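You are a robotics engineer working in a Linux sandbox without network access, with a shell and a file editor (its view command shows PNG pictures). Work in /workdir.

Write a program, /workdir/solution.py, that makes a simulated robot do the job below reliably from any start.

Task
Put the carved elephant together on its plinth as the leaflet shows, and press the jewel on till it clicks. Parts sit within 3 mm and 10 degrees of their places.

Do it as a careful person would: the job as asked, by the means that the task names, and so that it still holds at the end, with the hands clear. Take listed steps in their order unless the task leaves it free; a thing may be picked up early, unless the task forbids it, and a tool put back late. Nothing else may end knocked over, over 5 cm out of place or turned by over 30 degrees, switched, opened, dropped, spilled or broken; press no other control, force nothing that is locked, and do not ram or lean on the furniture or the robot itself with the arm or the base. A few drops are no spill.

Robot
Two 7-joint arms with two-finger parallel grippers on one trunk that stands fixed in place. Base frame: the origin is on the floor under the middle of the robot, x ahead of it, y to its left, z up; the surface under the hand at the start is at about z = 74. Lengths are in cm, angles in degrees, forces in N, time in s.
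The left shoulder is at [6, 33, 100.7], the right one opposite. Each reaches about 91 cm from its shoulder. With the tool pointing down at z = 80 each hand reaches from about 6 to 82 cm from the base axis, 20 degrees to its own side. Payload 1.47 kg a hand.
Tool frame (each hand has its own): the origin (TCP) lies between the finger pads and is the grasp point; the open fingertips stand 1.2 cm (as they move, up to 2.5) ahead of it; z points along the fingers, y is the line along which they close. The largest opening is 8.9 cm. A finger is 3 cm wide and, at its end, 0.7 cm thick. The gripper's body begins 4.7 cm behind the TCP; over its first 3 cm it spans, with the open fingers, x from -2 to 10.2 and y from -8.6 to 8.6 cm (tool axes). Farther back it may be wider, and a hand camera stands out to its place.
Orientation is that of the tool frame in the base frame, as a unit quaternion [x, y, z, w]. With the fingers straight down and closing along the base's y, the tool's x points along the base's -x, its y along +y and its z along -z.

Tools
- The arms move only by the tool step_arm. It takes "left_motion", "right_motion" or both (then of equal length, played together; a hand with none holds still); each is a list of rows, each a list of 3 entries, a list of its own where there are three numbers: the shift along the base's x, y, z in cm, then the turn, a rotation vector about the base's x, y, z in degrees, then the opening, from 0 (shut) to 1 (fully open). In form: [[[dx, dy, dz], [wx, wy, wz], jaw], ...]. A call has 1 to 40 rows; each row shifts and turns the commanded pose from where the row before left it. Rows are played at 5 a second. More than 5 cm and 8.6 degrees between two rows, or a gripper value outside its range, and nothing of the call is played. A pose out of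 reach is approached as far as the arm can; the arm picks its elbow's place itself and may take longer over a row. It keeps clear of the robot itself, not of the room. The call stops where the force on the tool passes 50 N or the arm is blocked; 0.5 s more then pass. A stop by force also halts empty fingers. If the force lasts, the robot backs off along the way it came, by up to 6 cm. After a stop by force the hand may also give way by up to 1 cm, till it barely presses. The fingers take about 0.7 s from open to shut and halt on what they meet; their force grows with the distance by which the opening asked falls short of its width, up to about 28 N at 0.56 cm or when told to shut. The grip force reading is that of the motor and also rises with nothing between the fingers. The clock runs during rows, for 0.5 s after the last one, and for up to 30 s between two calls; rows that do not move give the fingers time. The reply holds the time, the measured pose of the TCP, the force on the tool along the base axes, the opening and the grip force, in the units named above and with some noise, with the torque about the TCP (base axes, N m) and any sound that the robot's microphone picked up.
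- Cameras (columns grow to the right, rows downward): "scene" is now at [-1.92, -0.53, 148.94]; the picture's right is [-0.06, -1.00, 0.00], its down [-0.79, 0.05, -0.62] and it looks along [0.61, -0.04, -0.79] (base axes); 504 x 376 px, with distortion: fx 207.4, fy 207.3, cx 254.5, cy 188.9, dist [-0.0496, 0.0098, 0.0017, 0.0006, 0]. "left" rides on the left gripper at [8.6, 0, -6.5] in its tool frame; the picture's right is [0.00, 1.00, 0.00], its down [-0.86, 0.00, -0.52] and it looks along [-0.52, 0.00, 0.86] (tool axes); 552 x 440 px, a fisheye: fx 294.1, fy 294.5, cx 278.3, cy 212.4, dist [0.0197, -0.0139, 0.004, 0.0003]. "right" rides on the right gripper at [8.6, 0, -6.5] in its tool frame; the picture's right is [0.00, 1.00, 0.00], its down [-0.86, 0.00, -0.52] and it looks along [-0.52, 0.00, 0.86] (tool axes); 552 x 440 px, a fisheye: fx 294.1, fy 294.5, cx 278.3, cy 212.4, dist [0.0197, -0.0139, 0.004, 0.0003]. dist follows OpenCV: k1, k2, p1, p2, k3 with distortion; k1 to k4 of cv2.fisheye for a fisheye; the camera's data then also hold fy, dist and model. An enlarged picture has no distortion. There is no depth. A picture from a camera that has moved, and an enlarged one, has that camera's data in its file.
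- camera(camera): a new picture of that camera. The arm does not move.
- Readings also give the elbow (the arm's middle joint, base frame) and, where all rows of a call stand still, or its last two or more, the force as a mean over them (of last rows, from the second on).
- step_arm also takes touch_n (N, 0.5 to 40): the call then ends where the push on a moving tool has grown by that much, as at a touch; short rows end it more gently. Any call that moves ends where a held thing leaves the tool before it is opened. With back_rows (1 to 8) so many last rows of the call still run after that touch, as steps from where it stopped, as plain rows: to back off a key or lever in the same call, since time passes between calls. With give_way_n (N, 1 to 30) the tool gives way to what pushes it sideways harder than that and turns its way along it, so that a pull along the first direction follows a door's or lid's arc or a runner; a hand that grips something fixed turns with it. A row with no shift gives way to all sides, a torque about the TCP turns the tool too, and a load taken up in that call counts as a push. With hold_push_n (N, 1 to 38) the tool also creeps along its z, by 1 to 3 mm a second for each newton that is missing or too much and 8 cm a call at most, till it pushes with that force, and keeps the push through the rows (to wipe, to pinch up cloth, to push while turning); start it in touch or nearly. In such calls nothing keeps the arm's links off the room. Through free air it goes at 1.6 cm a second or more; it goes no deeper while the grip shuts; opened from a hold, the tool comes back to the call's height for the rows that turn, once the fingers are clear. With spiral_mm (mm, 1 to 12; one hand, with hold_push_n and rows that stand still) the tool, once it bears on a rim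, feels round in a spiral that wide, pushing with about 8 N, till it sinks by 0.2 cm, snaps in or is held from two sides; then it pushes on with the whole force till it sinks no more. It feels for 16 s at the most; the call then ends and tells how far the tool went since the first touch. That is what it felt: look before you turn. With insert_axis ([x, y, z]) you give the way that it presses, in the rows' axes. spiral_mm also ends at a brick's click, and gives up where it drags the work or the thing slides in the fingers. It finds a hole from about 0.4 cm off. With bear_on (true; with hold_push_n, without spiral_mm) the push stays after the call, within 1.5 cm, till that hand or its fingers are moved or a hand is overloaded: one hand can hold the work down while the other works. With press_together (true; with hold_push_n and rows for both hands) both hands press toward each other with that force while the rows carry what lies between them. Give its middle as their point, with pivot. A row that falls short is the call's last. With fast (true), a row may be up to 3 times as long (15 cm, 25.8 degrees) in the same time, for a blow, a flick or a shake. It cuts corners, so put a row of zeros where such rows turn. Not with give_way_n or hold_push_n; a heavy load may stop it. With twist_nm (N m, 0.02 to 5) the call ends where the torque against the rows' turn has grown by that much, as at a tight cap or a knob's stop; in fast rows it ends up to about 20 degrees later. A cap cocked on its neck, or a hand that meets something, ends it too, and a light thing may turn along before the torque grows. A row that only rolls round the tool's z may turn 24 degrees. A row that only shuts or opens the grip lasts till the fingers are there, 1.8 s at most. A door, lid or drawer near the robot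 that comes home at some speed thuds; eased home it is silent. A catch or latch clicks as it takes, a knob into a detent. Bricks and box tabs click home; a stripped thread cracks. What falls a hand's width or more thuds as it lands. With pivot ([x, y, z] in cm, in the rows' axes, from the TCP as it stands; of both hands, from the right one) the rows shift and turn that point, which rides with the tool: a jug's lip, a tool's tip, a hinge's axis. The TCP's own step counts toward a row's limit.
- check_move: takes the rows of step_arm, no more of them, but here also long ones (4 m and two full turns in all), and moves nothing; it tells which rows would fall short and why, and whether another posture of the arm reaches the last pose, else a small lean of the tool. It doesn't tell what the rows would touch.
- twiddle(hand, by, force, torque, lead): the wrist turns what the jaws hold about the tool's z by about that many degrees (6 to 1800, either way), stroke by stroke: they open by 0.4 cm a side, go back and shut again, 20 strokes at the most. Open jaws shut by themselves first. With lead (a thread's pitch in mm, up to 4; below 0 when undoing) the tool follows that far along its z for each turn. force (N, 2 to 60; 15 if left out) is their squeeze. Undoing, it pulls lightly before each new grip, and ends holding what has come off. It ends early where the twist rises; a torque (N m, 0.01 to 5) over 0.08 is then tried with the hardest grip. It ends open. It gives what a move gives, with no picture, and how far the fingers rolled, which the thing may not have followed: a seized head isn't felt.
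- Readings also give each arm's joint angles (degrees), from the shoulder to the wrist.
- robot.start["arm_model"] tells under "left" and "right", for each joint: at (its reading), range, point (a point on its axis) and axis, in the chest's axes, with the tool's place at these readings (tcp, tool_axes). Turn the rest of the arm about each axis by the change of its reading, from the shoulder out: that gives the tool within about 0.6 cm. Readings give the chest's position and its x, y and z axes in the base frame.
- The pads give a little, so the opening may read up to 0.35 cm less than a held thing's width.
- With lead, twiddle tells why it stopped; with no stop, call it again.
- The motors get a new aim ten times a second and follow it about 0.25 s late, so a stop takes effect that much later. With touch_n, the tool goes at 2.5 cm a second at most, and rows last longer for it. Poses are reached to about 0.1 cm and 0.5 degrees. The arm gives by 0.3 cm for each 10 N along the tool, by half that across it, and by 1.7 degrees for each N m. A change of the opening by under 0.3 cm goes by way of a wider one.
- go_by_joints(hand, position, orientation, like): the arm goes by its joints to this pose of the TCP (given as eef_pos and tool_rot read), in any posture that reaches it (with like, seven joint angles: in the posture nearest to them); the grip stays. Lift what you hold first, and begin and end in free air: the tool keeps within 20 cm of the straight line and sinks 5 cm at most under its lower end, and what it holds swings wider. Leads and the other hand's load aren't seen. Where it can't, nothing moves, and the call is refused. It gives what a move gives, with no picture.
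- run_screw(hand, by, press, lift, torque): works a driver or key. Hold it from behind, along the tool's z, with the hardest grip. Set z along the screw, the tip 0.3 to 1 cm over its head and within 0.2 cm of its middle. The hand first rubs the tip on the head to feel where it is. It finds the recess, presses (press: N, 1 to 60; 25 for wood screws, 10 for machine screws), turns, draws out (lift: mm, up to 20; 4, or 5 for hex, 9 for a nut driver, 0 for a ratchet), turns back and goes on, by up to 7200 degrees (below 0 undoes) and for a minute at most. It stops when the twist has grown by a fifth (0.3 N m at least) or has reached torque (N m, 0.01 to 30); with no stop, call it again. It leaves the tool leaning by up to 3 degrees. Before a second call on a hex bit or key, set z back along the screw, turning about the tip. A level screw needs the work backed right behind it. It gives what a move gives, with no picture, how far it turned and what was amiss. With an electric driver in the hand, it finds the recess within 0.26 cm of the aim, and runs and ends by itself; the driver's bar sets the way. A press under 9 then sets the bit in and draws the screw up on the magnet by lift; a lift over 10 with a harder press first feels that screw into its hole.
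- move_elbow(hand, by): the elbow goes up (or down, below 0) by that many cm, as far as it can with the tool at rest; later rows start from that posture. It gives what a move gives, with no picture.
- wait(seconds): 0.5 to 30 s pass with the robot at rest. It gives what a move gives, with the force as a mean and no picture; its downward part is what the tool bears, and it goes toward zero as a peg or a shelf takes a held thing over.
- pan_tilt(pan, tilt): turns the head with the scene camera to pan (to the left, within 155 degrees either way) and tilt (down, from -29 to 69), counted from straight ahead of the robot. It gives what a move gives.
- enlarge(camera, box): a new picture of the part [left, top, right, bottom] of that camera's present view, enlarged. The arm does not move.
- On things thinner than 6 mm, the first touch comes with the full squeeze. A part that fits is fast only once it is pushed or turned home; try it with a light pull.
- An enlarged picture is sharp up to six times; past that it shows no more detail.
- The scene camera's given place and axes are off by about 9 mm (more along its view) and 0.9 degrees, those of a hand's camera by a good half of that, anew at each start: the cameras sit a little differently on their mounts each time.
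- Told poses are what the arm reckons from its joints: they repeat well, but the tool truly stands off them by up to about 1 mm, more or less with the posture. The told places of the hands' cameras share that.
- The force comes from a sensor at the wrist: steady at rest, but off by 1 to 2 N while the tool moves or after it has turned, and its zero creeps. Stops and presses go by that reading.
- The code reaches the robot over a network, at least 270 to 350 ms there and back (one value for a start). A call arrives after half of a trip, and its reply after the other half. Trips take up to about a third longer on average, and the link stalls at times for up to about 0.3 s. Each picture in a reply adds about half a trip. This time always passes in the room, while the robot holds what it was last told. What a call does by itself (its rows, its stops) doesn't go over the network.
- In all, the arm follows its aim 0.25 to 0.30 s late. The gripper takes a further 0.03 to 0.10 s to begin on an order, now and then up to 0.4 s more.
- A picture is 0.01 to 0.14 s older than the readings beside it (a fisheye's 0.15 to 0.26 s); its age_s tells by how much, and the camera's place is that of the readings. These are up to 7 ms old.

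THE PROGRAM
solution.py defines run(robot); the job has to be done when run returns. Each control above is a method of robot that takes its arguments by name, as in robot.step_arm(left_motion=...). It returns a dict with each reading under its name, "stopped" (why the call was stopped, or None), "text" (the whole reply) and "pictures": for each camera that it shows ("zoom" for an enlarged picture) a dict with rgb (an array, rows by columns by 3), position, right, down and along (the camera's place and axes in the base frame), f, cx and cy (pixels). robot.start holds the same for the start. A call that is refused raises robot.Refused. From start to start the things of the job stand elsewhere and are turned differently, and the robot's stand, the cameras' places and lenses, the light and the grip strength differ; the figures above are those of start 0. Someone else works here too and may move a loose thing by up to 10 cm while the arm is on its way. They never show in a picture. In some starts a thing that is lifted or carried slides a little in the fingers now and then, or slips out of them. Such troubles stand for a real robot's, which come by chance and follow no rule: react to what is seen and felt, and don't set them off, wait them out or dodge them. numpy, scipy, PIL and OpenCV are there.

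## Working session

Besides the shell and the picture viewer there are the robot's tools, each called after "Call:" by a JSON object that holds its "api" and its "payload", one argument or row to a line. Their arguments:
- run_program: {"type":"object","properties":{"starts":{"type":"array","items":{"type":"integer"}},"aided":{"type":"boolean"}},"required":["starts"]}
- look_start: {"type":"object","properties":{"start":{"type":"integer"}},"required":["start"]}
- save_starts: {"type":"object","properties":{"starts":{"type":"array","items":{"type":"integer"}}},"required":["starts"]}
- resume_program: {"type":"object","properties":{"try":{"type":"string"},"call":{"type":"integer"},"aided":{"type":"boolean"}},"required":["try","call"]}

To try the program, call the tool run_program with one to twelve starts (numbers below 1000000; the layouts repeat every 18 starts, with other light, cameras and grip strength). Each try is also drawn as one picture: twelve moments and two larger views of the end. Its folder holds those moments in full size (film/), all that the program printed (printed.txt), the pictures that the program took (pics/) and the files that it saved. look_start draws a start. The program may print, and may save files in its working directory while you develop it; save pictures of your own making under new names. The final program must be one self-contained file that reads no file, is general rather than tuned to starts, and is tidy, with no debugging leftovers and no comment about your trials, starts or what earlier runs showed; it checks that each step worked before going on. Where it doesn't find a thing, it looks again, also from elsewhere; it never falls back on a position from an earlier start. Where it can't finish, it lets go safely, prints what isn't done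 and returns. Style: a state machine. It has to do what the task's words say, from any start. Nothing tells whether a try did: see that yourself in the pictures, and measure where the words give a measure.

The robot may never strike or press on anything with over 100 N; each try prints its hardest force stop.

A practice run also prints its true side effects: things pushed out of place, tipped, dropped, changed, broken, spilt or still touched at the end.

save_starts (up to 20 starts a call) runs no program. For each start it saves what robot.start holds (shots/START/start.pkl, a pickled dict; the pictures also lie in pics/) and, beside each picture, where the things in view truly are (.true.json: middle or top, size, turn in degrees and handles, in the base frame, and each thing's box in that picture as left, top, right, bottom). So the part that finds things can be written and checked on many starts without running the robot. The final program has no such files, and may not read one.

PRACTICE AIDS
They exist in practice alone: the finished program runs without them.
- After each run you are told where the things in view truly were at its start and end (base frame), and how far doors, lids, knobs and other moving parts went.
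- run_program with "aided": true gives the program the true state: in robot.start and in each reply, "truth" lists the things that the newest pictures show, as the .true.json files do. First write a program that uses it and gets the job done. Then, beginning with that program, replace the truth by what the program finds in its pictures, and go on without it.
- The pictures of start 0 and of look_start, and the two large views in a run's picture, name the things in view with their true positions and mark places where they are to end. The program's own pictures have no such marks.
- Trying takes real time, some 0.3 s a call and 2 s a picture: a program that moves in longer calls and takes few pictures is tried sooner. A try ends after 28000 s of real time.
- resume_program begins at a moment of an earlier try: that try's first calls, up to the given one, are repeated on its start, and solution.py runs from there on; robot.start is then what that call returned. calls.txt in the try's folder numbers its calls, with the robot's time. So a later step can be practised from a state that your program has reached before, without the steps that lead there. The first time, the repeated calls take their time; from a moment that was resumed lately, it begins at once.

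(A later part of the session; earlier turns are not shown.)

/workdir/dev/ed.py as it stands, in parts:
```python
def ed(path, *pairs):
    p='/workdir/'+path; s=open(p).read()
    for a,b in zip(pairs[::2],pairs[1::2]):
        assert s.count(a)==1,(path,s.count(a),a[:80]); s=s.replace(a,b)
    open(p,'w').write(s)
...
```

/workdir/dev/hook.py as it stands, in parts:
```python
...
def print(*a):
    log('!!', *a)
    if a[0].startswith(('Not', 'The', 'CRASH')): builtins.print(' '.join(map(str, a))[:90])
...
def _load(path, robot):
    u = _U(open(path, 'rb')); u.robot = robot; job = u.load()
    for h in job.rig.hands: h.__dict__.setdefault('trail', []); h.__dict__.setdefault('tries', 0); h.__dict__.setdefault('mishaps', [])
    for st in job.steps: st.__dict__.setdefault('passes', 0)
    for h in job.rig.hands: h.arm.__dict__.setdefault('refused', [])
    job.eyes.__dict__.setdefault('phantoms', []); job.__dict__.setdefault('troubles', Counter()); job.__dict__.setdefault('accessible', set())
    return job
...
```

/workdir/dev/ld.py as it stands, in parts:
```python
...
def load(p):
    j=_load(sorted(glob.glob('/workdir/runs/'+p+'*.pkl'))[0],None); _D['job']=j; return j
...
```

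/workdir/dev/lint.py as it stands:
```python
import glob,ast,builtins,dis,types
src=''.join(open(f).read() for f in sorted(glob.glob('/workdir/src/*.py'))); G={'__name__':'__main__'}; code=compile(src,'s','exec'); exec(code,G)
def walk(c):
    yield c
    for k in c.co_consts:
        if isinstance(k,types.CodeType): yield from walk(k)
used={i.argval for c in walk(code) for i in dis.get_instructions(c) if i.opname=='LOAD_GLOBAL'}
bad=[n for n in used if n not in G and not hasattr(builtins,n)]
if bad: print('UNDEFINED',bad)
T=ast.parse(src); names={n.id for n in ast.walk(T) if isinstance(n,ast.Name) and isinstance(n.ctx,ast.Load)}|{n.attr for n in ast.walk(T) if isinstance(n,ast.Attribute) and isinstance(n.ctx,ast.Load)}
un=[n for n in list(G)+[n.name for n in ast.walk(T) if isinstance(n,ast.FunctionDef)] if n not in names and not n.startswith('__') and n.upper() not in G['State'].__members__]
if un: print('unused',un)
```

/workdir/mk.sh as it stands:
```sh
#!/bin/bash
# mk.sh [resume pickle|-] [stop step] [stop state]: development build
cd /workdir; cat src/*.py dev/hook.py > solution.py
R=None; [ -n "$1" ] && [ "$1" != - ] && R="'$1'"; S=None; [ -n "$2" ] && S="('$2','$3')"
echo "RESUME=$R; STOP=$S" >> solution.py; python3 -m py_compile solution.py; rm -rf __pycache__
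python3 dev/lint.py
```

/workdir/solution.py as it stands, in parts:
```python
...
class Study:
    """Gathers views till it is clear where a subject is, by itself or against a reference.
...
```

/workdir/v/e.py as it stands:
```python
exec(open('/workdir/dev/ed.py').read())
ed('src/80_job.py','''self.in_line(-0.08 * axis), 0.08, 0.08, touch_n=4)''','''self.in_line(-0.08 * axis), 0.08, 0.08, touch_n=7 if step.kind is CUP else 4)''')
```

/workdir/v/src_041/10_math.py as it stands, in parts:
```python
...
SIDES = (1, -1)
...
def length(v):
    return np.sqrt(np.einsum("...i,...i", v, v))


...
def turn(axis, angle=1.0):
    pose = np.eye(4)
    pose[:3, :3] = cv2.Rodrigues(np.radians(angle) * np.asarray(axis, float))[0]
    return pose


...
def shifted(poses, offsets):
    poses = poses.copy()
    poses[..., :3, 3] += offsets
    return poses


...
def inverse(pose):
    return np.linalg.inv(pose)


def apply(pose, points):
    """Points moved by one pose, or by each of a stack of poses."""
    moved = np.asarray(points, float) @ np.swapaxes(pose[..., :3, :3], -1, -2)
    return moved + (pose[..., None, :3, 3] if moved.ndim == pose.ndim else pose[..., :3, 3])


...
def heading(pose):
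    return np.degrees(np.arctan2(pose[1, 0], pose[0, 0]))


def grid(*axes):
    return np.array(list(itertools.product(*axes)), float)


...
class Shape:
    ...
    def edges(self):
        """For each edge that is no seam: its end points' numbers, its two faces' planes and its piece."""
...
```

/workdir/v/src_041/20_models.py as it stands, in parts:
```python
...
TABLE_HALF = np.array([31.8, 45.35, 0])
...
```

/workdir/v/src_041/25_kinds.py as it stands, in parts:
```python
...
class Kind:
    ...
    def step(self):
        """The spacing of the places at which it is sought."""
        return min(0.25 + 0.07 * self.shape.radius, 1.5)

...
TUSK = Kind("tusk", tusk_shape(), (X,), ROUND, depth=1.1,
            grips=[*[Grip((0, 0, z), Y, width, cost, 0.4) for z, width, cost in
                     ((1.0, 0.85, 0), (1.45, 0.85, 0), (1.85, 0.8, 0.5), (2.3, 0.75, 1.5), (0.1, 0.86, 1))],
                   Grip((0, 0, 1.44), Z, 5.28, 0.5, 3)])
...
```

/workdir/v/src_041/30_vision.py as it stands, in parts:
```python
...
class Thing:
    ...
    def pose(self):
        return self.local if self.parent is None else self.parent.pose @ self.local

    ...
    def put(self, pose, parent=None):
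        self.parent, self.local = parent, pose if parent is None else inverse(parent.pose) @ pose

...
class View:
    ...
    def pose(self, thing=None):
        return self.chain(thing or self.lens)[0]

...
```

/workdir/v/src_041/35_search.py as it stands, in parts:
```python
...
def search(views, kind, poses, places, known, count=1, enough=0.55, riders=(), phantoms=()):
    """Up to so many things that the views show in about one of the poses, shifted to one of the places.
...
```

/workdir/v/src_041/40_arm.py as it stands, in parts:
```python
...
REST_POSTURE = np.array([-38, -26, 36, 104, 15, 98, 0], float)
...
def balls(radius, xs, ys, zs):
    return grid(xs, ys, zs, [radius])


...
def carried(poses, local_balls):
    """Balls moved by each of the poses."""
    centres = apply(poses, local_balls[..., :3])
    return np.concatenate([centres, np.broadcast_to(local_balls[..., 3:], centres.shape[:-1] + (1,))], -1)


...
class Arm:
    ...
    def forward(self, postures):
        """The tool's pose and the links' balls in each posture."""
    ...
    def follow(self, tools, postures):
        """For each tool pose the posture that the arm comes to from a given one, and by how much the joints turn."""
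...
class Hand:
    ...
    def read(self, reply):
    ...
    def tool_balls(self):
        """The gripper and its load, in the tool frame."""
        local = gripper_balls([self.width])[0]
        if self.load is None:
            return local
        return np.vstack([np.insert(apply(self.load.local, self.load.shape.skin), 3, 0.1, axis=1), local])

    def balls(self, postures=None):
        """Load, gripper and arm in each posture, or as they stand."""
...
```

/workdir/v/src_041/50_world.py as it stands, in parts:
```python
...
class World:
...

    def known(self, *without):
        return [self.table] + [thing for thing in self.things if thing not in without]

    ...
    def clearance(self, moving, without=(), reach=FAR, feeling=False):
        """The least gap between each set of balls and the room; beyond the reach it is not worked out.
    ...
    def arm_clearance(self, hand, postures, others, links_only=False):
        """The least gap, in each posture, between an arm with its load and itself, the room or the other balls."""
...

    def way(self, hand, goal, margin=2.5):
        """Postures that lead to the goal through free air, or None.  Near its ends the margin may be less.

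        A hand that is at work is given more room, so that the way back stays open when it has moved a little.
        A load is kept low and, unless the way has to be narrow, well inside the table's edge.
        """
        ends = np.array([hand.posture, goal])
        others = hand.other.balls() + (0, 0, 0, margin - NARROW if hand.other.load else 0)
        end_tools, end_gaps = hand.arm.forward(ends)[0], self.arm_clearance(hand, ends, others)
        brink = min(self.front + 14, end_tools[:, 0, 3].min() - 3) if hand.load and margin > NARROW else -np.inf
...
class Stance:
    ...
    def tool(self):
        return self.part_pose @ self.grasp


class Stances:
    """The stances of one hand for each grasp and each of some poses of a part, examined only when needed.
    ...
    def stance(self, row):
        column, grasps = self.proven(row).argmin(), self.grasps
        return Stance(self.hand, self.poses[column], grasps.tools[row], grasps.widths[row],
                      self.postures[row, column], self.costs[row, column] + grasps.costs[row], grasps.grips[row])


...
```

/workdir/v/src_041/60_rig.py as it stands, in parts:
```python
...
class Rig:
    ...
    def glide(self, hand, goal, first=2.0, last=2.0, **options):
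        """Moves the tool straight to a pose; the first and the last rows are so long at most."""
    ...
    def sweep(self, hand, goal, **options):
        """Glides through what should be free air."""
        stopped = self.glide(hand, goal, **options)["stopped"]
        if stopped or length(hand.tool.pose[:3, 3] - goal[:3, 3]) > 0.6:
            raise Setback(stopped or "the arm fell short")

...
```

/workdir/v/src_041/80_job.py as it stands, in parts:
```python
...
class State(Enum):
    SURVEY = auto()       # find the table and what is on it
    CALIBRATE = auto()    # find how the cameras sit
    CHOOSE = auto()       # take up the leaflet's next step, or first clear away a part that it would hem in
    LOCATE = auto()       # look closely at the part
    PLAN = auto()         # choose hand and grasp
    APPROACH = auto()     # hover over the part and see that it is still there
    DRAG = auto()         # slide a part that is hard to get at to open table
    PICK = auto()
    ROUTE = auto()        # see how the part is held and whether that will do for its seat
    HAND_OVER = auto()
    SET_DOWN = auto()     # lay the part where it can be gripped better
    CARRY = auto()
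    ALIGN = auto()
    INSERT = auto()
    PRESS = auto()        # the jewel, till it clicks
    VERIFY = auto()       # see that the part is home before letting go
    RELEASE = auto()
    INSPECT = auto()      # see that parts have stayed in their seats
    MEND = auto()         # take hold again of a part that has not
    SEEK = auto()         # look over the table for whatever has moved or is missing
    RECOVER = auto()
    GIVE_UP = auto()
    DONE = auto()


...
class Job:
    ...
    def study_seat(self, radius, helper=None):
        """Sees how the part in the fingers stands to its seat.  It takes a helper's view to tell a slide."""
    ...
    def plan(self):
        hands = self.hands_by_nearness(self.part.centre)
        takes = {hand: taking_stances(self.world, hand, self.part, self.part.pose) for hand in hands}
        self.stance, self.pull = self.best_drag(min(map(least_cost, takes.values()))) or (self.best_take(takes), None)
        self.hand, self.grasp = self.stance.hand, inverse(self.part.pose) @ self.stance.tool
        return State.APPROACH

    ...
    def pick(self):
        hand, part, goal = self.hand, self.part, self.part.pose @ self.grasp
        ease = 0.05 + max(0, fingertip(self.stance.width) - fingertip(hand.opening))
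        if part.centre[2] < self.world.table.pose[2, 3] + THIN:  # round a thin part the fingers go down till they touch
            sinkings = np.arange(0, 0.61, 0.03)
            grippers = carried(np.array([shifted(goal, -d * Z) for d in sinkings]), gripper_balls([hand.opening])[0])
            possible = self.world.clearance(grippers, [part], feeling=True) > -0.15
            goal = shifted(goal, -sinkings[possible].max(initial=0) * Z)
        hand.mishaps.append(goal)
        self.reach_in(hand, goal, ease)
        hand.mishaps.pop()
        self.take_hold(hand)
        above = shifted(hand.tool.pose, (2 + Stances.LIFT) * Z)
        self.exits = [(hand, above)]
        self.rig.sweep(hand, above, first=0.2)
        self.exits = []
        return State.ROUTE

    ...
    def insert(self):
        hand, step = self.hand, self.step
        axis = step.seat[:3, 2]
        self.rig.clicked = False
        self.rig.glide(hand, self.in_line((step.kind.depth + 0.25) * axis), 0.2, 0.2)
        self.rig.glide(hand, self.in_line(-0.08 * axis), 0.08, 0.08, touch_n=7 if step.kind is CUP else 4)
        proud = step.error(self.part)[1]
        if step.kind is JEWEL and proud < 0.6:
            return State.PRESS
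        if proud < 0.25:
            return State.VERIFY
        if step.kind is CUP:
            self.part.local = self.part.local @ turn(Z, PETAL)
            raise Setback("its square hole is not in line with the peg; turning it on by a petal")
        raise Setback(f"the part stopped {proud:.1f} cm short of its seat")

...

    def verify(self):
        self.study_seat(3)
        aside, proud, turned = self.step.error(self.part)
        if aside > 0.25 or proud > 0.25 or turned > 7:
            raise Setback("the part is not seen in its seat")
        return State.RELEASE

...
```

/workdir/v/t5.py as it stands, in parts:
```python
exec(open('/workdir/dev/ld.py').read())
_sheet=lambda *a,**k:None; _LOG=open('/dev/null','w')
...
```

```bash
cd /workdir; sed -n 1,36p src/20_models.py; grep -n "^class Study" -A112 src/70_eyes.py | cut -d- -f2- | head -120
```

```text
# ------------------------------------------------------------------ models
# A part's origin is where it bears on its carrier, and it goes on along its -z.

PLINTH_TOP = 1.80
LEG_TOP = 4.60
BACK_TOP = 5.60
NECK_TOP = 2.20
HEAD_TOP = 4.40
SADDLE_TOP = 1.30
CUP_TOP = 2.05
PETAL = 30
HOLDER_TOP = 5.20
LEG_HOLES = grid(SIDES, SIDES, [0]) * (3.00, 1.50, 0)
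NECK = np.array([8.10, 0, NECK_TOP])
RUMP = np.array([-4.40, 0, 5.20])
EAR_SLOT = np.array([-0.40, 0.90, HEAD_TOP])
TUSK_SOCKET = shift(2.35, 1.74, 1.10) @ turn(Z, 28.5) @ turn(Y, 82.0)
TABLE_HEIGHT = 74.0
TABLE_HALF = np.array([31.8, 45.35, 0])


def plinth_shape():
    return Shape(
        ("dark", loft(3, (0, 9, 5), (0.70, 9, 5), count=72)),
        ("dark", loft(3, (0.70, 8.40, 4.40), (1.60, 8.65, 4.65), (PLINTH_TOP, 8.50, 4.50), count=72)),
        *[("hole", round_hole(PLINTH_TOP, 0.44) + at) for at in LEG_HOLES])


def leg_shape():
    waist = (2.40, 1.00)
    return Shape(
        ("red", lathe(waist, (LEG_TOP, 1.25))),
        ("red", lathe((1.38, 1.00), waist)),
        ("red", lathe((0, 1.19), (0.40, 1.18), (1, 1.02))),
        ("gold", lathe((1, 1.06), (1.38, 1.05))),
        ("pale", lathe((-1, 0.28), (-0.77, 0.40), (0, 0.40))),
14:class Study:
    """Gathers views till it is clear where a subject is, by itself or against a reference.

    The first of the slacks is the subject's own.
    """
    BEARINGS = [(azimuth, elevation) for elevation in (12, 30, 50, 72) for azimuth in range(-135, 136, 30)]

    def __init__(self, eyes, subject, slacks, point, radius, reference=None):
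        self.eyes, self.world = eyes, eyes.world
        self.subject, self.reference, self.slacks, self.point, self.radius = subject, reference, slacks, point, radius
        self.things = [slack.thing for slack in slacks if slack.thing.kind]
        self.views, self.information = [], np.diag(np.concatenate([slack.deviations for slack in slacks]) ** -2.0)

    def promise(self, view):
        """The information on the slacks that a view gives."""
        slacks = self.slacks + [Slack(view.wobble, view.camera.wobble)]
        matrix = np.diag(np.concatenate([np.zeros(6 * len(self.slacks)), slacks[-1].deviations ** -2.0]))
        scale = view.scale(self.point)
        for thing in self.things:
            if length(thing.centre - self.point) < self.radius + thing.shape.radius:
                outline = view.outline(thing, self.world.scene(), 0.4 * scale)
                table = sensitivity(view, thing, outline, slacks) / (0.07 * scale + 1.2)
                table *= np.where(length(outline.contrasts) > 0.3, 1, 0.4)[:, None]
                matrix += table.T @ table * min(1, 40 / max(len(table), 1), len(table) / 12)
        return matrix[:-6, :-6] - matrix[:-6, -6:] @ np.linalg.solve(matrix[-6:, -6:], matrix[-6:, :-6])

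    def doubt(self, more=0):
        """The expected error (cm) in the worst direction; turns count as at the end of a short lever."""
        table = leverage(self.subject, self.point, self.slacks) - leverage(self.reference, self.point, self.slacks)
        axis = self.subject.pose[:3, 2] * (self.subject.kind.period == ROUND)
        table[3:] = 0.03 * (np.eye(3) - np.outer(axis, axis)) @ table[3:]
        return np.sqrt(np.linalg.eigvalsh(table @ np.linalg.solve(self.information + more, table.T))[-1])

    def look(self, camera):
        """Adds a picture by the camera as it stands, if the subject is in its sight."""
        foreseen = self.eyes.imagine(camera, camera.lens.pose[:3, 3], self.point, self.radius)
        if foreseen.outline(self.subject, self.world.scene(), 6).share > 0.15:
            view = self.eyes.look(camera, self.point, self.radius)
            if view:
                self.views.append(view)
                self.information = self.information + self.promise(view)

    def look_from_elsewhere(self, hand):
        """Takes a free hand to a handy place where its camera helps much.  Tells whether there is such a place."""
        doubts, options = [], []
        for azimuth, elevation in self.BEARINGS:
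            direction = apply(turn(Z, azimuth) @ turn(Y, elevation), X)
            foreseen = self.eyes.imagine(hand.camera, self.point - 28 * direction, self.point, self.radius, hand)
            more = self.promise(foreseen)
            doubts.append((self.doubt(more) + 0.1 * self.doubt(more - 0.9 * self.information), direction))
        for doubt, direction in sorted(doubts, key=by_score):
            if len(options) < 16:
                options += [(cost + 5 * np.log(doubt), posture)
                            for cost, posture in self.eyes.vantages(hand, self.point, direction)]
        if not self.eyes.take_vantage(hand, options):
            return False
        self.look(hand.camera)
        return True

    def fit(self, reach):
        wobbles = [Slack(view.wobble, view.camera.wobble, np.eye(4)) for view in self.views]
        match(self.views, self.things, self.slacks + wobbles, self.world.scene(), reach)

    def cast_about(self, offsets, reach=0.8):
        """Where the subject fits poorly, fits it again from each offset of its slack and keeps the best."""
        subject, own = self.subject, self.slacks[0]
        score, share = self.support(subject)
        if score > 0.7 or share == 0 or self.doubt() > 0.15:
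            return self
        tried = [(score + 0.08, subject.local)]
        for six in offsets:
            subject.local = own.rest @ untwist(six) @ inverse(own.frame)
            slack = Slack(subject, 2 * own.deviations, frame=own.frame)
            match(self.views, [subject], [slack], self.world.scene(), reach)
            fit, seen = self.support(subject)
            tried.append((fit * min(1, 1.5 * seen / share), subject.local))
            if tried[-1][0] > 0.8:
                break
        subject.local = max(tried, key=by_score)[1]
        own.rest = subject.local @ own.frame
        self.fit(0.3)
        return self

    def support(self, thing):
        return support(self.views, thing, self.world.scene())

    def refutes(self, thing):
        score, share = self.support(thing)
        return score < 0.45 and share > 0.25

    def pursue(self, cameras, helper, tolerance, reach):
        """Looks with the cameras as they stand, then with the helping hand from elsewhere if doubt remains."""
        for camera in cameras:
            self.look(camera)
        for _ in range(2):
            if helper is None or self.doubt() < tolerance or not self.look_from_elsewhere(helper):
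                break
        self.fit(reach)
        return self


class Eyes:
    """Takes pictures with the three cameras and keeps the world's things up to date."""
    STOCK = {PLINTH: 1, SADDLE: 1, BODY: 1, HEAD: 1, LEG: 4, JEWEL: 1, CUP: 1,
             EAR_HOLDER: 1, LEG_HOLDER: 1, TUSK_REST: 1, EAR: 2, TUSK: 2, TAIL: 1}

    def __init__(self, rig):
        self.rig, self.world, self.head, self.phantoms = rig, rig.world, None, []

    def screens(self, *hands):
        """Balls round all of the arms but their fingers."""
        return np.vstack([hand.balls()[-hand.bulk:] for hand in hands])
```

```bash
cd /workdir; export OMP_NUM_THREADS=1 OPENBLAS_NUM_THREADS=1; cat > /tmp/q.py <<'E'
exec(open('/workdir/dev/ld.py').read())
for d in sorted(glob.glob('/workdir/runs/03[78]_*')):
    out=[];last=(0,0)
    for f in sorted(glob.glob(d+'/s*_*.pkl')):
        if not re.search('INSERT|RELEASE|SEEK|CHOOSE',f): continue
        j=_load(f,None)
        if len(j.steps)<8 or not j.steps[5].part: continue
        P=inverse(j.steps[0].part.pose)
        b=heading(P@j.steps[5].part.pose); h=heading(P@j.steps[7].part.pose) if j.steps[7].part else 0
        if abs(b-last[0])>0.8 or abs(h-last[1])>1.0:
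            out.append('%s.%s b%.1f h%.1f'%(j.step.name.replace('left ','l').replace('right ','r'),j.state.name[:3].lower(),b,h)); last=(b,h)
    errs=[]
    for s in j.steps[5:]:
        n=s.local; c=s.carrier
        while c.carrier: n=c.local@n; c=c.carrier
        errs.append(length(apply(P,s.part.centre)-apply(n,s.part.shape.centre)))
    print(d[-3:],' | '.join(out),'=> b%.1f h%.1f'%(b,h),'max err %.2f'%max(errs), j.steps[5+int(np.argmax(errs))].name)
E
time python3 /tmp/q.py
```

```text
199 head.ins b-0.9 h0.0 | ltusk.rel b-1.2 h-1.1 => b-0.6 h-0.6 max err 0.12 left tusk
200 ltusk.rel b-0.2 h1.4 | ltusk.see b-0.7 h0.1 | rtusk.rel b0.1 h-0.3 | jewel.see b-0.8 h-0.8 => b-0.8 h-0.8 max err 0.20 right tusk
202  => b0.0 h0.0 max err 0.16 right tusk
203 ltusk.rel b-0.1 h1.0 | rtusk.rel b0.4 h-0.0 | rear.see b0.8 h1.0 | jewel.see b-0.1 h-0.1 => b-0.1 h-0.1 max err 0.26 jewel
205 ltusk.see b0.0 h1.1 | rtusk.rel b-0.1 h-3.2 | cup.ins b0.2 h-2.0 | jewel.see b-0.1 h0.1 => b-0.1 h0.1 max err 0.13 tail
207 ltusk.see b-0.9 h-0.6 | rtusk.ins b-2.0 h-2.2 | rtusk.rel b-1.7 h-3.7 | rtusk.see b-0.5 h-2.3 | lear.ins b-1.3 h-3.5 | lear.rel b-1.0 h-0.7 | tail.rel b-1.1 h0.7 | cup.ins b-1.3 h-0.8 | cup.rel b-0.3 h0.4 | jewel.see b-0.8 h-0.8 => b-0.8 h-0.8 max err 0.19 right tusk
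208 ltusk.rel b-0.2 h1.5 | rtusk.rel b-0.1 h-0.0 | rear.see b1.0 h1.5 | tail.ins b-0.2 h1.0 | jewel.see b-0.4 h-0.4 => b-0.4 h-0.4 max err 0.15 right ear
212 ltusk.see b0.2 h1.4 | rtusk.rel b0.5 h0.3 => b-0.0 h-0.0 max err 0.21 jewel
214 rtusk.rel b-0.4 h-2.2 | cup.ins b0.3 h-1.2 | cup.see b-0.8 h-2.1 | jewel.see b0.3 h0.3 => b0.3 h0.3 max err 0.10 tail
215 ltusk.see b0.5 h1.6 | rtusk.rel b0.1 h0.1 | lear.ins b0.5 h1.2 => b0.5 h0.5 max err 0.20 right tusk
216 ltusk.see b-0.4 h1.1 | rtusk.rel b0.7 h0.0 => b0.6 h0.6 max err 0.21 left tusk
219 lear.rel b-0.8 h-0.9 | lear.see b0.0 h-0.2 => b-0.1 h-0.8 max err 0.27 right tusk
222 head.ins b-0.8 h0.0 | lear.ins b-0.9 h-1.2 | tail.ins b-0.1 h-0.1 | cup.ins b-0.7 h-1.3 | jewel.ins b-0.3 h1.4 | jewel.see b-0.0 h-0.0 => b-0.0 h-0.0 max err 0.15 jewel
224 ltusk.ins b-1.1 h-1.0 | ltusk.rel b0.2 h0.9 | rtusk.rel b0.5 h-1.6 | tail.rel b0.2 h-0.5 | jewel.ins b-0.8 h-1.8 | jewel.see b0.1 h0.1 => b0.1 h0.1 max err 0.18 jewel
229 ltusk.rel b-0.8 h-0.7 | rtusk.rel b1.0 h-0.5 | rtusk.see b-0.4 h-2.2 | tail.ins b-0.7 h-1.1 | cup.ins b0.5 h0.6 | cup.rel b0.6 h-0.7 | jewel.see b0.3 h0.3 => b0.3 h0.3 max err 0.16 tail
231 rtusk.ins b-0.9 h0.7 | rtusk.rel b-1.2 h-0.6 => b-0.6 h-0.6 max err 0.18 tail
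real	0m2.307s
user	0m1.737s
sys	0m0.145s
```

```bash
cd /workdir; export OMP_NUM_THREADS=1 OPENBLAS_NUM_THREADS=1; grep -n "^def turns" -A12 src/10_math.py; grep -n "^def shifted" -A6 src/10_math.py; python3 - <<'E'
exec(open('/workdir/dev/ed.py').read())
ed('src/50_world.py','''    def known(self, *without):
''','''    def inset(self, points):
        """How far points are from the table's open edges."""
        x, y, _ = apply(inverse(self.table.pose), points).T
        return np.minimum(TABLE_HALF[0] + x, TABLE_HALF[1] - y)

    def known(self, *without):
''','''    def way(self, hand, goal, margin=2.5):
''','''    def way_up(self, hand, height):
        """Tool poses that lift a load.  From near the table's edge, where it might roll off, it first skims inward."""
        start, centre = hand.tool.pose, hand.load.centre
        moves = grid(range(-3, 13, 3), range(-12, 4, 3), [0])
        gains = np.minimum(self.inset(centre + moves), 15) - self.inset(centre) - 0.3 * length(moves)
        for move in moves[np.argsort(-gains)[:np.sum(gains > 1.5)]]:
            corners = np.array([shifted(start, offset) for offset in (Z, move + Z, move + height * Z)])
            tools = np.concatenate(np.linspace(corners[:-1], corners[1:], 10))
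            postures, changes = hand.arm.follow(tools, hand.posture)
            swayed = np.concatenate([shifted(tools, aside) for aside in 0.7 * grid(SIDES, SIDES, [0])])
            if (changes.max() < 60 and self.arm_clearance(hand, postures, hand.other.balls(), True).min() > 2
                    and self.clearance(carried(swayed, hand.tool_balls()), [hand.load]).min() > 0.6):
                return corners
        return [shifted(start, height * Z)]

    def way(self, hand, goal, margin=2.5):
''')
ed('src/80_job.py','''        above = shifted(hand.tool.pose, (2 + Stances.LIFT) * Z)
        self.exits = [(hand, above)]
        self.rig.sweep(hand, above, first=0.2)
        self.exits = []
''','''        for goal in self.world.way_up(hand, 2 + Stances.LIFT):
            self.exits = [(hand, shifted(hand.tool.pose, (2 + Stances.LIFT) * Z))]
            self.rig.sweep(hand, goal, first=0.2)
        self.exits = []
''','''    VERIFY = auto()  ''','''    STRAIGHTEN = auto()   # the head has play on the neck; turn it to the front by the tusk in the fingers
    VERIFY = auto()  ''','''        if proud < 0.25:
            return State.VERIFY
''','''        if proud < 0.25:
            return State.STRAIGHTEN if step.kind is TUSK else State.VERIFY
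''','''    def verify(self):
''','''    def straighten(self):
        hand, head, plinth = self.hand, self.step.carrier.part, self.steps[0].part
        for _ in range(3):
            self.study_seat(6)
            skew = heading(inverse(plinth.pose) @ head.pose)
            if abs(skew) < 1:
                break
            self.rig.glide(hand, head.pose @ turn(Z, -skew) @ inverse(head.pose) @ hand.tool.pose, 0.1, 0.1, touch_n=4)
        return State.VERIFY

    def verify(self):
''')
E
awk 'length>120 {print FILENAME":"FNR}' src/*.py; cat > /tmp/q.py <<'E'
exec(open('/workdir/dev/ld.py').read())
for d in sorted(glob.glob('/workdir/runs/03[78]_*')):
    out=[]
    for f in sorted(glob.glob(d+'/s*_PICK.pkl')):
        j=_load(f,None); h=j.hand; p=j.part
        e=j.world.inset(p.centre)
        if e>13: continue
        g=p.pose@j.grasp; h.posture=h.arm.follow(g[None],h.posture)[0][0]; h.tool.local=g; h.width=j.stance.width; p.put(p.pose,h.tool); h.load=p
        t=time.time(); w=j.world.way_up(h,7)
        out.append('%s %.0f>%.0f %.1fs'%(p.kind.name,e,j.world.inset(p.centre+(w[-1]-g)[:3,3]),time.time()-t))
    print(d[-3:],' | '.join(out))
E
python3 /tmp/q.py; grep -n "INSERT right tusk\|INSERT left tusk" runs/037_start205/log.txt runs/037_start207/log.txt
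```

```text
56:def turns(axis, angles, point=np.zeros(3)):
57-    """A stack of turns about one axis through a point."""
58-    cross, angles = np.cross(np.eye(3), axis), np.radians(angles)[:, None, None]
59-    poses = np.tile(np.eye(4), (len(angles), 1, 1))
60-    poses[:, :3, :3] += np.sin(angles) * cross + (1 - np.cos(angles)) * (cross @ cross)
61-    poses[:, :3, 3] = point - poses[:, :3, :3] @ point
62-    return poses
63-
64-
65-def shifted(poses, offsets):
66-    poses = poses.copy()
67-    poses[..., :3, 3] += offsets
68-    return poses
65:def shifted(poses, offsets):
66-    poses = poses.copy()
67-    poses[..., :3, 3] += offsets
68-    return poses
69-
70-
71-def pose_from(origin, axes):
199 
200 
202 
203 
205 
207 
208 
212 
214 
215 
216 
219 
222 
224 
229 
231 
runs/037_start205/log.txt:365: 420  741.6 INSERT left tusk (real 1274 cpu 249)
runs/037_start205/log.txt:426: 488  886.4 INSERT right tusk (real 1632 cpu 334)
runs/037_start207/log.txt:350: 404  712.1 INSERT left tusk (real 1321 cpu 262)
runs/037_start207/log.txt:420: 476  870.3 INSERT right tusk (real 1654 cpu 341)
```

```bash
cd /workdir; export OMP_NUM_THREADS=1 OPENBLAS_NUM_THREADS=1; ls runs/037_start205/*.pkl | sed 's/.*_//' | sort | uniq -c; sed -i 's/s\*_PICK.pkl/s*_APPROACH.pkl/; s/h.arm.follow(g\[None\],h.posture)/h.arm.follow(g[None],j.stance.posture)/; s/if e>13: continue/if e>13 or j.pull is not None: continue\n        h.other.posture=REST_POSTURE; h.other.tool.local=h.other.arm.forward(REST_POSTURE[None])[0][0]/' /tmp/q.py; python3 /tmp/q.py; ls runs/037_start205/s04[5-9]*.pkl runs/037_start207/s04[5-9]*.pkl
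```

```text
     16 ALIGN.pkl
      1 CALIBRATE.pkl
     16 CARRY.pkl
     18 CHOOSE.pkl
     16 INSERT.pkl
     41 INSPECT.pkl
     15 LOCATE.pkl
      3 OVER.pkl
     15 PLAN.pkl
      1 PRESS.pkl
      3 RECOVER.pkl
     14 RELEASE.pkl
     19 ROUTE.pkl
     17 SEEK.pkl
      1 SURVEY.pkl
     13 VERIFY.pkl
199 
200 
202 
203 
205 
207 
208 
212 
214 
215 
216 
219 
222 
224 
229 
231 
runs/037_start205/s0454_ROUTE.pkl
runs/037_start205/s0456_HAND_OVER.pkl
runs/037_start205/s0470_ROUTE.pkl
runs/037_start205/s0472_CARRY.pkl
runs/037_start205/s0480_ALIGN.pkl
runs/037_start205/s0488_INSERT.pkl
runs/037_start205/s0490_VERIFY.pkl
runs/037_start205/s0492_RELEASE.pkl
runs/037_start205/s0496_INSPECT.pkl
runs/037_start205/s0498_INSPECT.pkl
runs/037_start205/s0498_SEEK.pkl
runs/037_start207/s0451_PLAN.pkl
runs/037_start207/s0460_ROUTE.pkl
runs/037_start207/s0462_CARRY.pkl
runs/037_start207/s0469_ALIGN.pkl
runs/037_start207/s0476_INSERT.pkl
runs/037_start207/s0478_VERIFY.pkl
runs/037_start207/s0480_RELEASE.pkl
runs/037_start207/s0483_INSPECT.pkl
runs/037_start207/s0485_INSPECT.pkl
runs/037_start207/s0485_SEEK.pkl
runs/037_start207/s0493_CHOOSE.pkl
runs/037_start207/s0493_LOCATE.pkl
runs/037_start207/s0495_PLAN.pkl
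```

```bash
cd /workdir; export OMP_NUM_THREADS=1 OPENBLAS_NUM_THREADS=1; cat > /tmp/q.py <<'E'
exec(open('/workdir/dev/ld.py').read())
log=lambda *a,**k:None
for d in sorted(glob.glob('/workdir/runs/03[78]_*')):
    out=[]
    for f in sorted(glob.glob(d+'/s*_PLAN.pkl')):
        j=_load(f,None); _D['job']=j; p=j.part
        e=j.world.inset(p.centre)
        if e>13: continue
        j.plan(); h=j.hand
        if j.pull is not None: continue
        h.other.posture=REST_POSTURE; h.other.tool.local=h.other.arm.forward(REST_POSTURE[None])[0][0]
        g=p.pose@j.grasp; h.posture=h.arm.follow(g[None],j.stance.posture)[0][0]; h.tool.local=g; h.width=j.stance.width; p.put(p.pose,h.tool); h.load=p
        t=time.time(); w=j.world.way_up(h,7)
        q=h.arm.follow(np.array(w),h.posture)
        out.append('%s %s %.0f>%.0f dq%.0f %.1fs'%(h.name[0],p.kind.name,e,j.world.inset(p.centre+(w[-1]-g)[:3,3]),q[1].max(),time.time()-t))
    print(d[-3:],' | '.join(out))
E
time python3 /tmp/q.py; ./mk.sh runs/037_start205/s0488_INSERT.pkl tail LOCATE
```

```text
199 r leg 6>15 dq27 0.1s | l body 11>14 dq17 0.1s | r saddle 7>13 dq24 0.3s
200 l leg 7>10 dq15 0.6s | r saddle 13>13 dq17 0.0s | r tail 11>14 dq19 0.1s | r cup 8>11 dq22 0.6s | r jewel 8>11 dq21 0.5s
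202 l leg 6>15 dq29 0.0s | l leg 6>15 dq30 0.1s | l leg 6>15 dq16 0.0s | r saddle 9>9 dq12 1.0s | r cup 9>9 dq14 0.9s | r jewel 11>11 dq14 0.1s
203 r body 11>14 dq15 0.0s | r saddle 13>13 dq10 0.0s | r cup 6>12 dq21 0.4s
205 l leg 5>11 dq21 0.3s | l leg 13>13 dq12 0.0s | l leg 9>9 dq11 0.3s | l saddle 5>11 dq24 0.5s | r saddle 6>6 dq18 1.0s | r jewel 5>14 dq36 0.5s
207 l leg 5>14 dq21 0.0s | l body 10>16 dq22 0.0s | r saddle 10>16 dq22 0.0s | r ear 13>13 dq15 0.0s | r tail 5>5 dq27 0.2s | r cup 8>14 dq27 0.8s
208 r leg 7>16 dq32 0.0s | l body 10>16 dq14 0.0s | l saddle 10>16 dq22 0.0s | r jewel 9>15 dq21 0.0s
212 l leg 4>16 dq46 0.1s | l leg 12>15 dq12 0.0s | l body 9>12 dq34 0.3s | l cup 12>15 dq19 0.0s | r jewel 7>13 dq22 0.4s
214 l leg 5>15 dq37 0.3s | l leg 11>14 dq13 0.0s | l body 10>10 dq13 0.3s | r tail 8>8 dq17 0.3s | r tail 8>8 dq19 0.3s | r cup 11>11 dq13 0.3s
215 l leg 7>16 dq30 0.1s | l body 13>13 dq15 0.0s | r cup 8>17 dq28 0.1s | r jewel 6>12 dq22 0.2s
216 l body 13>13 dq23 0.0s | r saddle 7>13 dq22 0.3s | r tail 12>15 dq17 0.0s | l jewel 10>10 dq18 0.7s
219 r leg 6>15 dq27 0.0s | l leg 8>14 dq20 0.1s | r body 11>14 dq21 0.1s | r ear 9>9 dq14 0.5s | r ear 11>11 dq15 0.1s
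222 l leg 9>9 dq19 0.4s | l leg 6>15 dq20 0.0s | l saddle 6>6 dq25 1.1s | r cup 9>15 dq31 0.3s | r jewel 12>15 dq19 0.0s
224 r leg 5>11 dq21 0.5s | l leg 13>13 dq11 0.0s | l body 10>16 dq25 0.0s | l saddle 11>14 dq18 0.2s | r tail 4>16 dq33 0.0s
229 l leg 8>17 dq26 0.0s | r saddle 5>5 dq16 1.0s | r ear 8>8 dq13 0.5s | r ear 9>9 dq19 0.4s
231 l leg 9>15 dq22 0.0s | r saddle 8>14 dq26 0.1s | r tail 12>12 dq13 0.1s | l cup 8>14 dq25 0.0s
real	2m36.011s
user	2m32.211s
sys	0m0.929s
```

```bash
cd /workdir; grep -n "truth" dev/hook.py | cut -c1-260; grep -n "def _save" -A3 dev/hook.py | cut -c1-250
```

```text
7:_LOG = open('log.txt', 'w'); _D = dict(calls=0, clock=0.0, pic=0, truth={}, job=None, t0=time.time())
19:            if r.get('truth'): _D['truth'] = r['truth']
39:    c = [x for x in _D['truth'] or [] if x['name'].endswith(t.kind.name)]
69:def _save(job):
70-    if job.state.name in ('PICK', 'APPROACH', 'DRAG', 'DONE'): return
71-    keep = job.study, job.stances; job.stances = {}
72-    if job.state.name not in ('PLAN',): job.study = None
```

```bash
cd /workdir; cat > dev/x_yaw.py <<'E'
_p0 = Study.pursue
def _p1(self, *a):
    r = _p0(self, *a); j = _D['job']
    if len(j.steps) > 7 and j.steps[7].part:
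        T = {x['name'].split()[-1]: x['yaw'] for x in _D['truth'] or []}; P = inverse(j.steps[0].part.pose)
        d = lambda n: (T[n] - heading(j.steps[0].part.pose) + 180) % 360 - 180 if n in T else np.nan
        log('  YAW', j.state.name, j.step.name, 'est b %.1f h %.1f' % tuple(heading(P @ j.steps[k].part.pose) for k in (5, 7)), 'true b %.1f h %.1f p %.1f' % (d('body'), d('head'), (d('plinth') + 90) % 180 - 90))
    return r
Study.pursue = _p1
E
./mk.sh runs/037_start205/s0488_INSERT.pkl "right ear" LOCATE; cat dev/x_yaw.py >> solution.py
```

```text
(no output)
```

Call:
{"api": "resume_program", "payload": {
  "try": "037_start205",
  "call": 488,
  "aided": true
}}

```text
start 205: the program ran to its end; ended at 1006 s after 75 calls; force stops 0; side effects: none; picture: runs/043_start205/film.png
truly, at the start (base frame, cm): oval plinth middle [43.5, -11.7, 74.9], turned 101.0 degrees; elephant leg middle [31.2, 7.4, 77.2], turned -26.0 degrees; elephant leg middle [52.4, 19.1, 77.2], turned 149.0 degrees; elephant leg middle [66.7, 23.2, 77.2], turned 165.0 degrees; elephant leg middle [61.2, -22.7, 77.2], turned 160.0 degrees; elephant body middle [44.6, 8.1, 77.9], turned 77.0 degrees; elephant head middle [57.4, -31.9, 77.0], turned -101.0 degrees; elephant ear middle [46.7, -31.5, 78.1], turned 83.0 degrees; elephant ear middle [45.9, -38.0, 78.1], turned 83.0 degrees; elephant tail middle [72.3, -37.3, 74.5], turned 49.0 degrees; wooden tusk middle [58.2, -48.0, 75.7], turned -60.0 degrees; wooden tusk middle [62.6, -45.5, 75.7], turned -61.0 degrees; saddle middle [31.4, 0.5, 76.2], turned 74.0 degrees; lotus cup middle [57.5, -2.5, 75.5], turned 71.0 degrees; flame jewel middle [31.2, -17.3, 75.7], turned 112.0 degrees; ear holder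 middle [45.8, -38.0, 76.6], turned -97.0 degrees
truly, at the end (base frame, cm): oval plinth middle [43.5, -11.7, 74.9], turned 102.0 degrees; elephant leg middle [45.6, -14.3, 78.0], turned 60.0 degrees; elephant leg middle [42.6, -14.9, 78.0], turned 144.0 degrees; elephant leg middle [41.4, -9.1, 78.0], turned -32.0 degrees; elephant leg middle [44.4, -8.4, 78.0], turned -110.0 degrees; elephant body middle [43.1, -9.9, 84.3], turned 102.0 degrees; elephant head middle [41.4, -1.9, 85.6], turned 102.0 degrees; elephant ear middle [46.7, -31.5, 78.0], turned 83.0 degrees; elephant ear middle [39.5, -4.8, 85.8], turned 101.0 degrees; elephant tail middle [72.3, -37.3, 74.5], turned 49.0 degrees; wooden tusk middle [38.5, -0.7, 83.6], turned 39.0 degrees; wooden tusk middle [43.4, 0.4, 83.8], turned -19.0 degrees; saddle middle [43.5, -11.8, 85.1], turned -78.0 degrees; lotus cup middle [57.5, -2.5, 75.5], turned 71.0 degrees; flame jewel middle [31.2, -17.3, 75.7], turned 112.0 degrees; ear holder middle [45.8, -38.0, 76.6], turned -97.0 degrees
```

```bash
cd /workdir; grep -v "go_b\|enla" runs/043_start205/log.txt | head -24 | cut -c1-260; grep YAW runs/043_start205/log.txt | tail -9; echo; grep -A8 "INSERT right tusk" runs/037_start205/log.txt | cut -c1-230
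```

```text
 488    0.0 INSERT right tusk (real 989 cpu 1)
 489  891.1     step l [45.2   2.17 86.07] F [0.0, 0.3, -0.3] w 0.85 q [ 33  38   5  81   1  92 -66] rows 3  
 490  895.8     step l [44.78  0.67 85.89] F [0.2, 1.9, 0.7] w 0.85 q [ 34  39   6  79   2  93 -65] rows 19 {'touch_n': 4} 
 490  895.8 STRAIGHTEN right tusk (real 999 cpu 1)
 492  895.8   fit tusk ['l', 'r'] moved [ 0.04 -0.01  0.   -0.05 -0.08  0.03] doubt 0.080 sup [0.85 0.4 ] ref [0.81 1.  ] err [0.1  0.07 3.98] true-est [0.08 0.02 0.02] yaw -28.0/-29 tilt 82
 492  895.8   YAW STRAIGHTEN right tusk est b 0.6 h -2.9 true b 0.5 h -2.5 p 0.5
 493  901.8     step l [44.56  0.72 85.91] F [0.3, 0.2, 0.3] w 0.85 q [ 33  38   5  80   3  92 -63] rows 8 {'touch_n': 4} 
 496  901.8   fit tusk ['s', 'l', 'r'] moved [ 0.03 -0.   -0.02  0.02 -0.13  0.02] doubt 0.065 sup [0.77 0.43] ref [0.84 1.  ] err [0.05 0.05 5.53] true-est [ 0.07 -0.    0.02] yaw -25.0/-26 tilt 82
 496  901.8   YAW STRAIGHTEN right tusk est b 1.0 h -1.4 true b 0.4 h -1.6 p 0.4
 497  907.8     step l [44.5   0.81 85.91] F [-0.4, 0.1, 0.2] w 0.85 q [ 33  38   5  81   3  91 -62] rows 4 {'touch_n': 4} 
 500  907.8   fit tusk ['s', 'l', 'r'] moved [-0.   -0.   -0.01  0.04  0.08  0.02] doubt 0.066 sup [0.75 0.43] ref [0.86 1.  ] err [0.04 0.06 5.3 ] true-est [0.02 0.05 0.01] yaw -24.0/-25 tilt 82
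 500  907.8   YAW STRAIGHTEN right tusk est b 0.8 h 0.0 true b 0.5 h 0.5 p 0.5
 500  907.8 VERIFY right tusk (real 1044 cpu 10)
 503  907.8   fit tusk ['s', 'l', 'r'] moved [-0.02  0.   -0.02  0.02  0.07 -0.03] doubt 0.069 sup [0.84 0.38] ref [0.89 0.96] err [0.05 0.04 5.27] true-est [0.03 0.06 0.02] yaw -24.0/-25 tilt 82
 503  907.8   YAW VERIFY right tusk est b 0.7 h 0.0 true b 0.5 h 0.5 p 0.5
 503  907.8 RELEASE right tusk (real 1060 cpu 13)
 506  922.0     step l [44.49  0.81 85.9 ] F [0.3, -0.1, -0.2] w 1.73 q [ 33  38   5  81   3  91 -62] rows 3  
 507  924.5     step l [47.69 -0.69 91.9 ] F [-0.2, 0.3, 0.0] w 1.73 q [ 33  44   6  60   3 105 -61] rows 8  
 507  924.5 INSPECT right tusk (real 1074 cpu 13)
 509  924.5   fit tusk ['l', 's'] moved [-0.04 -0.12 -0.11  3.54 -4.87 -0.08] doubt 0.098 sup [0.8  0.53] ref [0.92 0.95] err [ 0.1  -0.08  5.62] true-est [ 0.16  0.17 -0.04] yaw -20.0/-21 tilt 85
 509  924.5   YAW INSPECT right tusk est b 0.6 h 0.4 true b 0.4 h 0.4 p 0.4
 509  924.5 INSPECT right tusk (real 1077 cpu 14)
 509  924.5 SEEK right tusk (real 1077 cpu 14)
 517  930.2 CHOOSE right tusk (real 1084 cpu 15)
 500  907.8   YAW STRAIGHTEN right tusk est b 0.8 h 0.0 true b 0.5 h 0.5 p 0.5
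 503  907.8   YAW VERIFY right tusk est b 0.7 h 0.0 true b 0.5 h 0.5 p 0.5
 509  924.5   YAW INSPECT right tusk est b 0.6 h 0.4 true b 0.4 h 0.4 p 0.4
 519  930.2   YAW LOCATE left ear est b 0.6 h 0.4 true b 0.4 h 0.4 p 0.4
 529  951.5   YAW ROUTE left ear est b 0.6 h 0.4 true b 0.4 h 0.4 p 0.4
 535  958.0   YAW CARRY left ear est b 0.4 h 0.5 true b 0.4 h 0.4 p 0.4
 542  972.6   YAW ALIGN left ear est b 0.6 h 0.3 true b 0.4 h 0.4 p 0.4
 547  981.1   YAW VERIFY left ear est b 0.3 h -0.1 true b 0.2 h 0.2 p 0.2
 555  998.5   YAW INSPECT left ear est b 0.2 h 0.1 true b 0.3 h 0.3 p 0.3

 488  886.4 INSERT right tusk (real 1632 cpu 334)
 489  895.5     step l [45.17  2.09 86.07] F [0.3, 0.4, -0.1] w 0.85 q [ 33  38   5  81   1  92 -66] rows 3  
 490  899.9     step l [44.87  0.74 85.92] F [0.2, 1.3, -0.1] w 0.85 q [ 34  39   6  79   1  93 -65] rows 18 {'touch_n': 4} 
 490  899.9 VERIFY right tusk (real 1640 cpu 334)
 492  899.9   fit tusk ['l', 'r'] moved [ 0.   -0.   -0.01 -0.05  0.01  0.01] doubt 0.083 sup [0.87 0.39] ref [0.87 0.91] err [0.11 0.07 4.3 ] 
 492  899.9 RELEASE right tusk (real 1651 cpu 337)
 493  906.2     go_b r [ 57.18 -25.73 116.  ] F [0.8, 0.5, 0.4] w 6.21 q [-20   1  20  88  19  82  26] dq 3 
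 494  908.6     go_b r [ 41.17 -25.07 115.94] F [-0.1, 0.2, 0.0] w 6.21 q [-40 -26  37 104  16  98  -1] dq 2 
 495  910.0     step l [44.86  0.7  85.92] F [-0.2, 0.0, -0.2] w 1.73 q [ 34  39   6  79   2  93 -65] rows 3  
```

```bash
cd /workdir; cp -r src v/src_044; cat src/*.py > solution.py; python3 -m py_compile solution.py; rm -rf __pycache__; tail -3 solution.py
```

```text
def run(robot):
    Job(robot).run()
```

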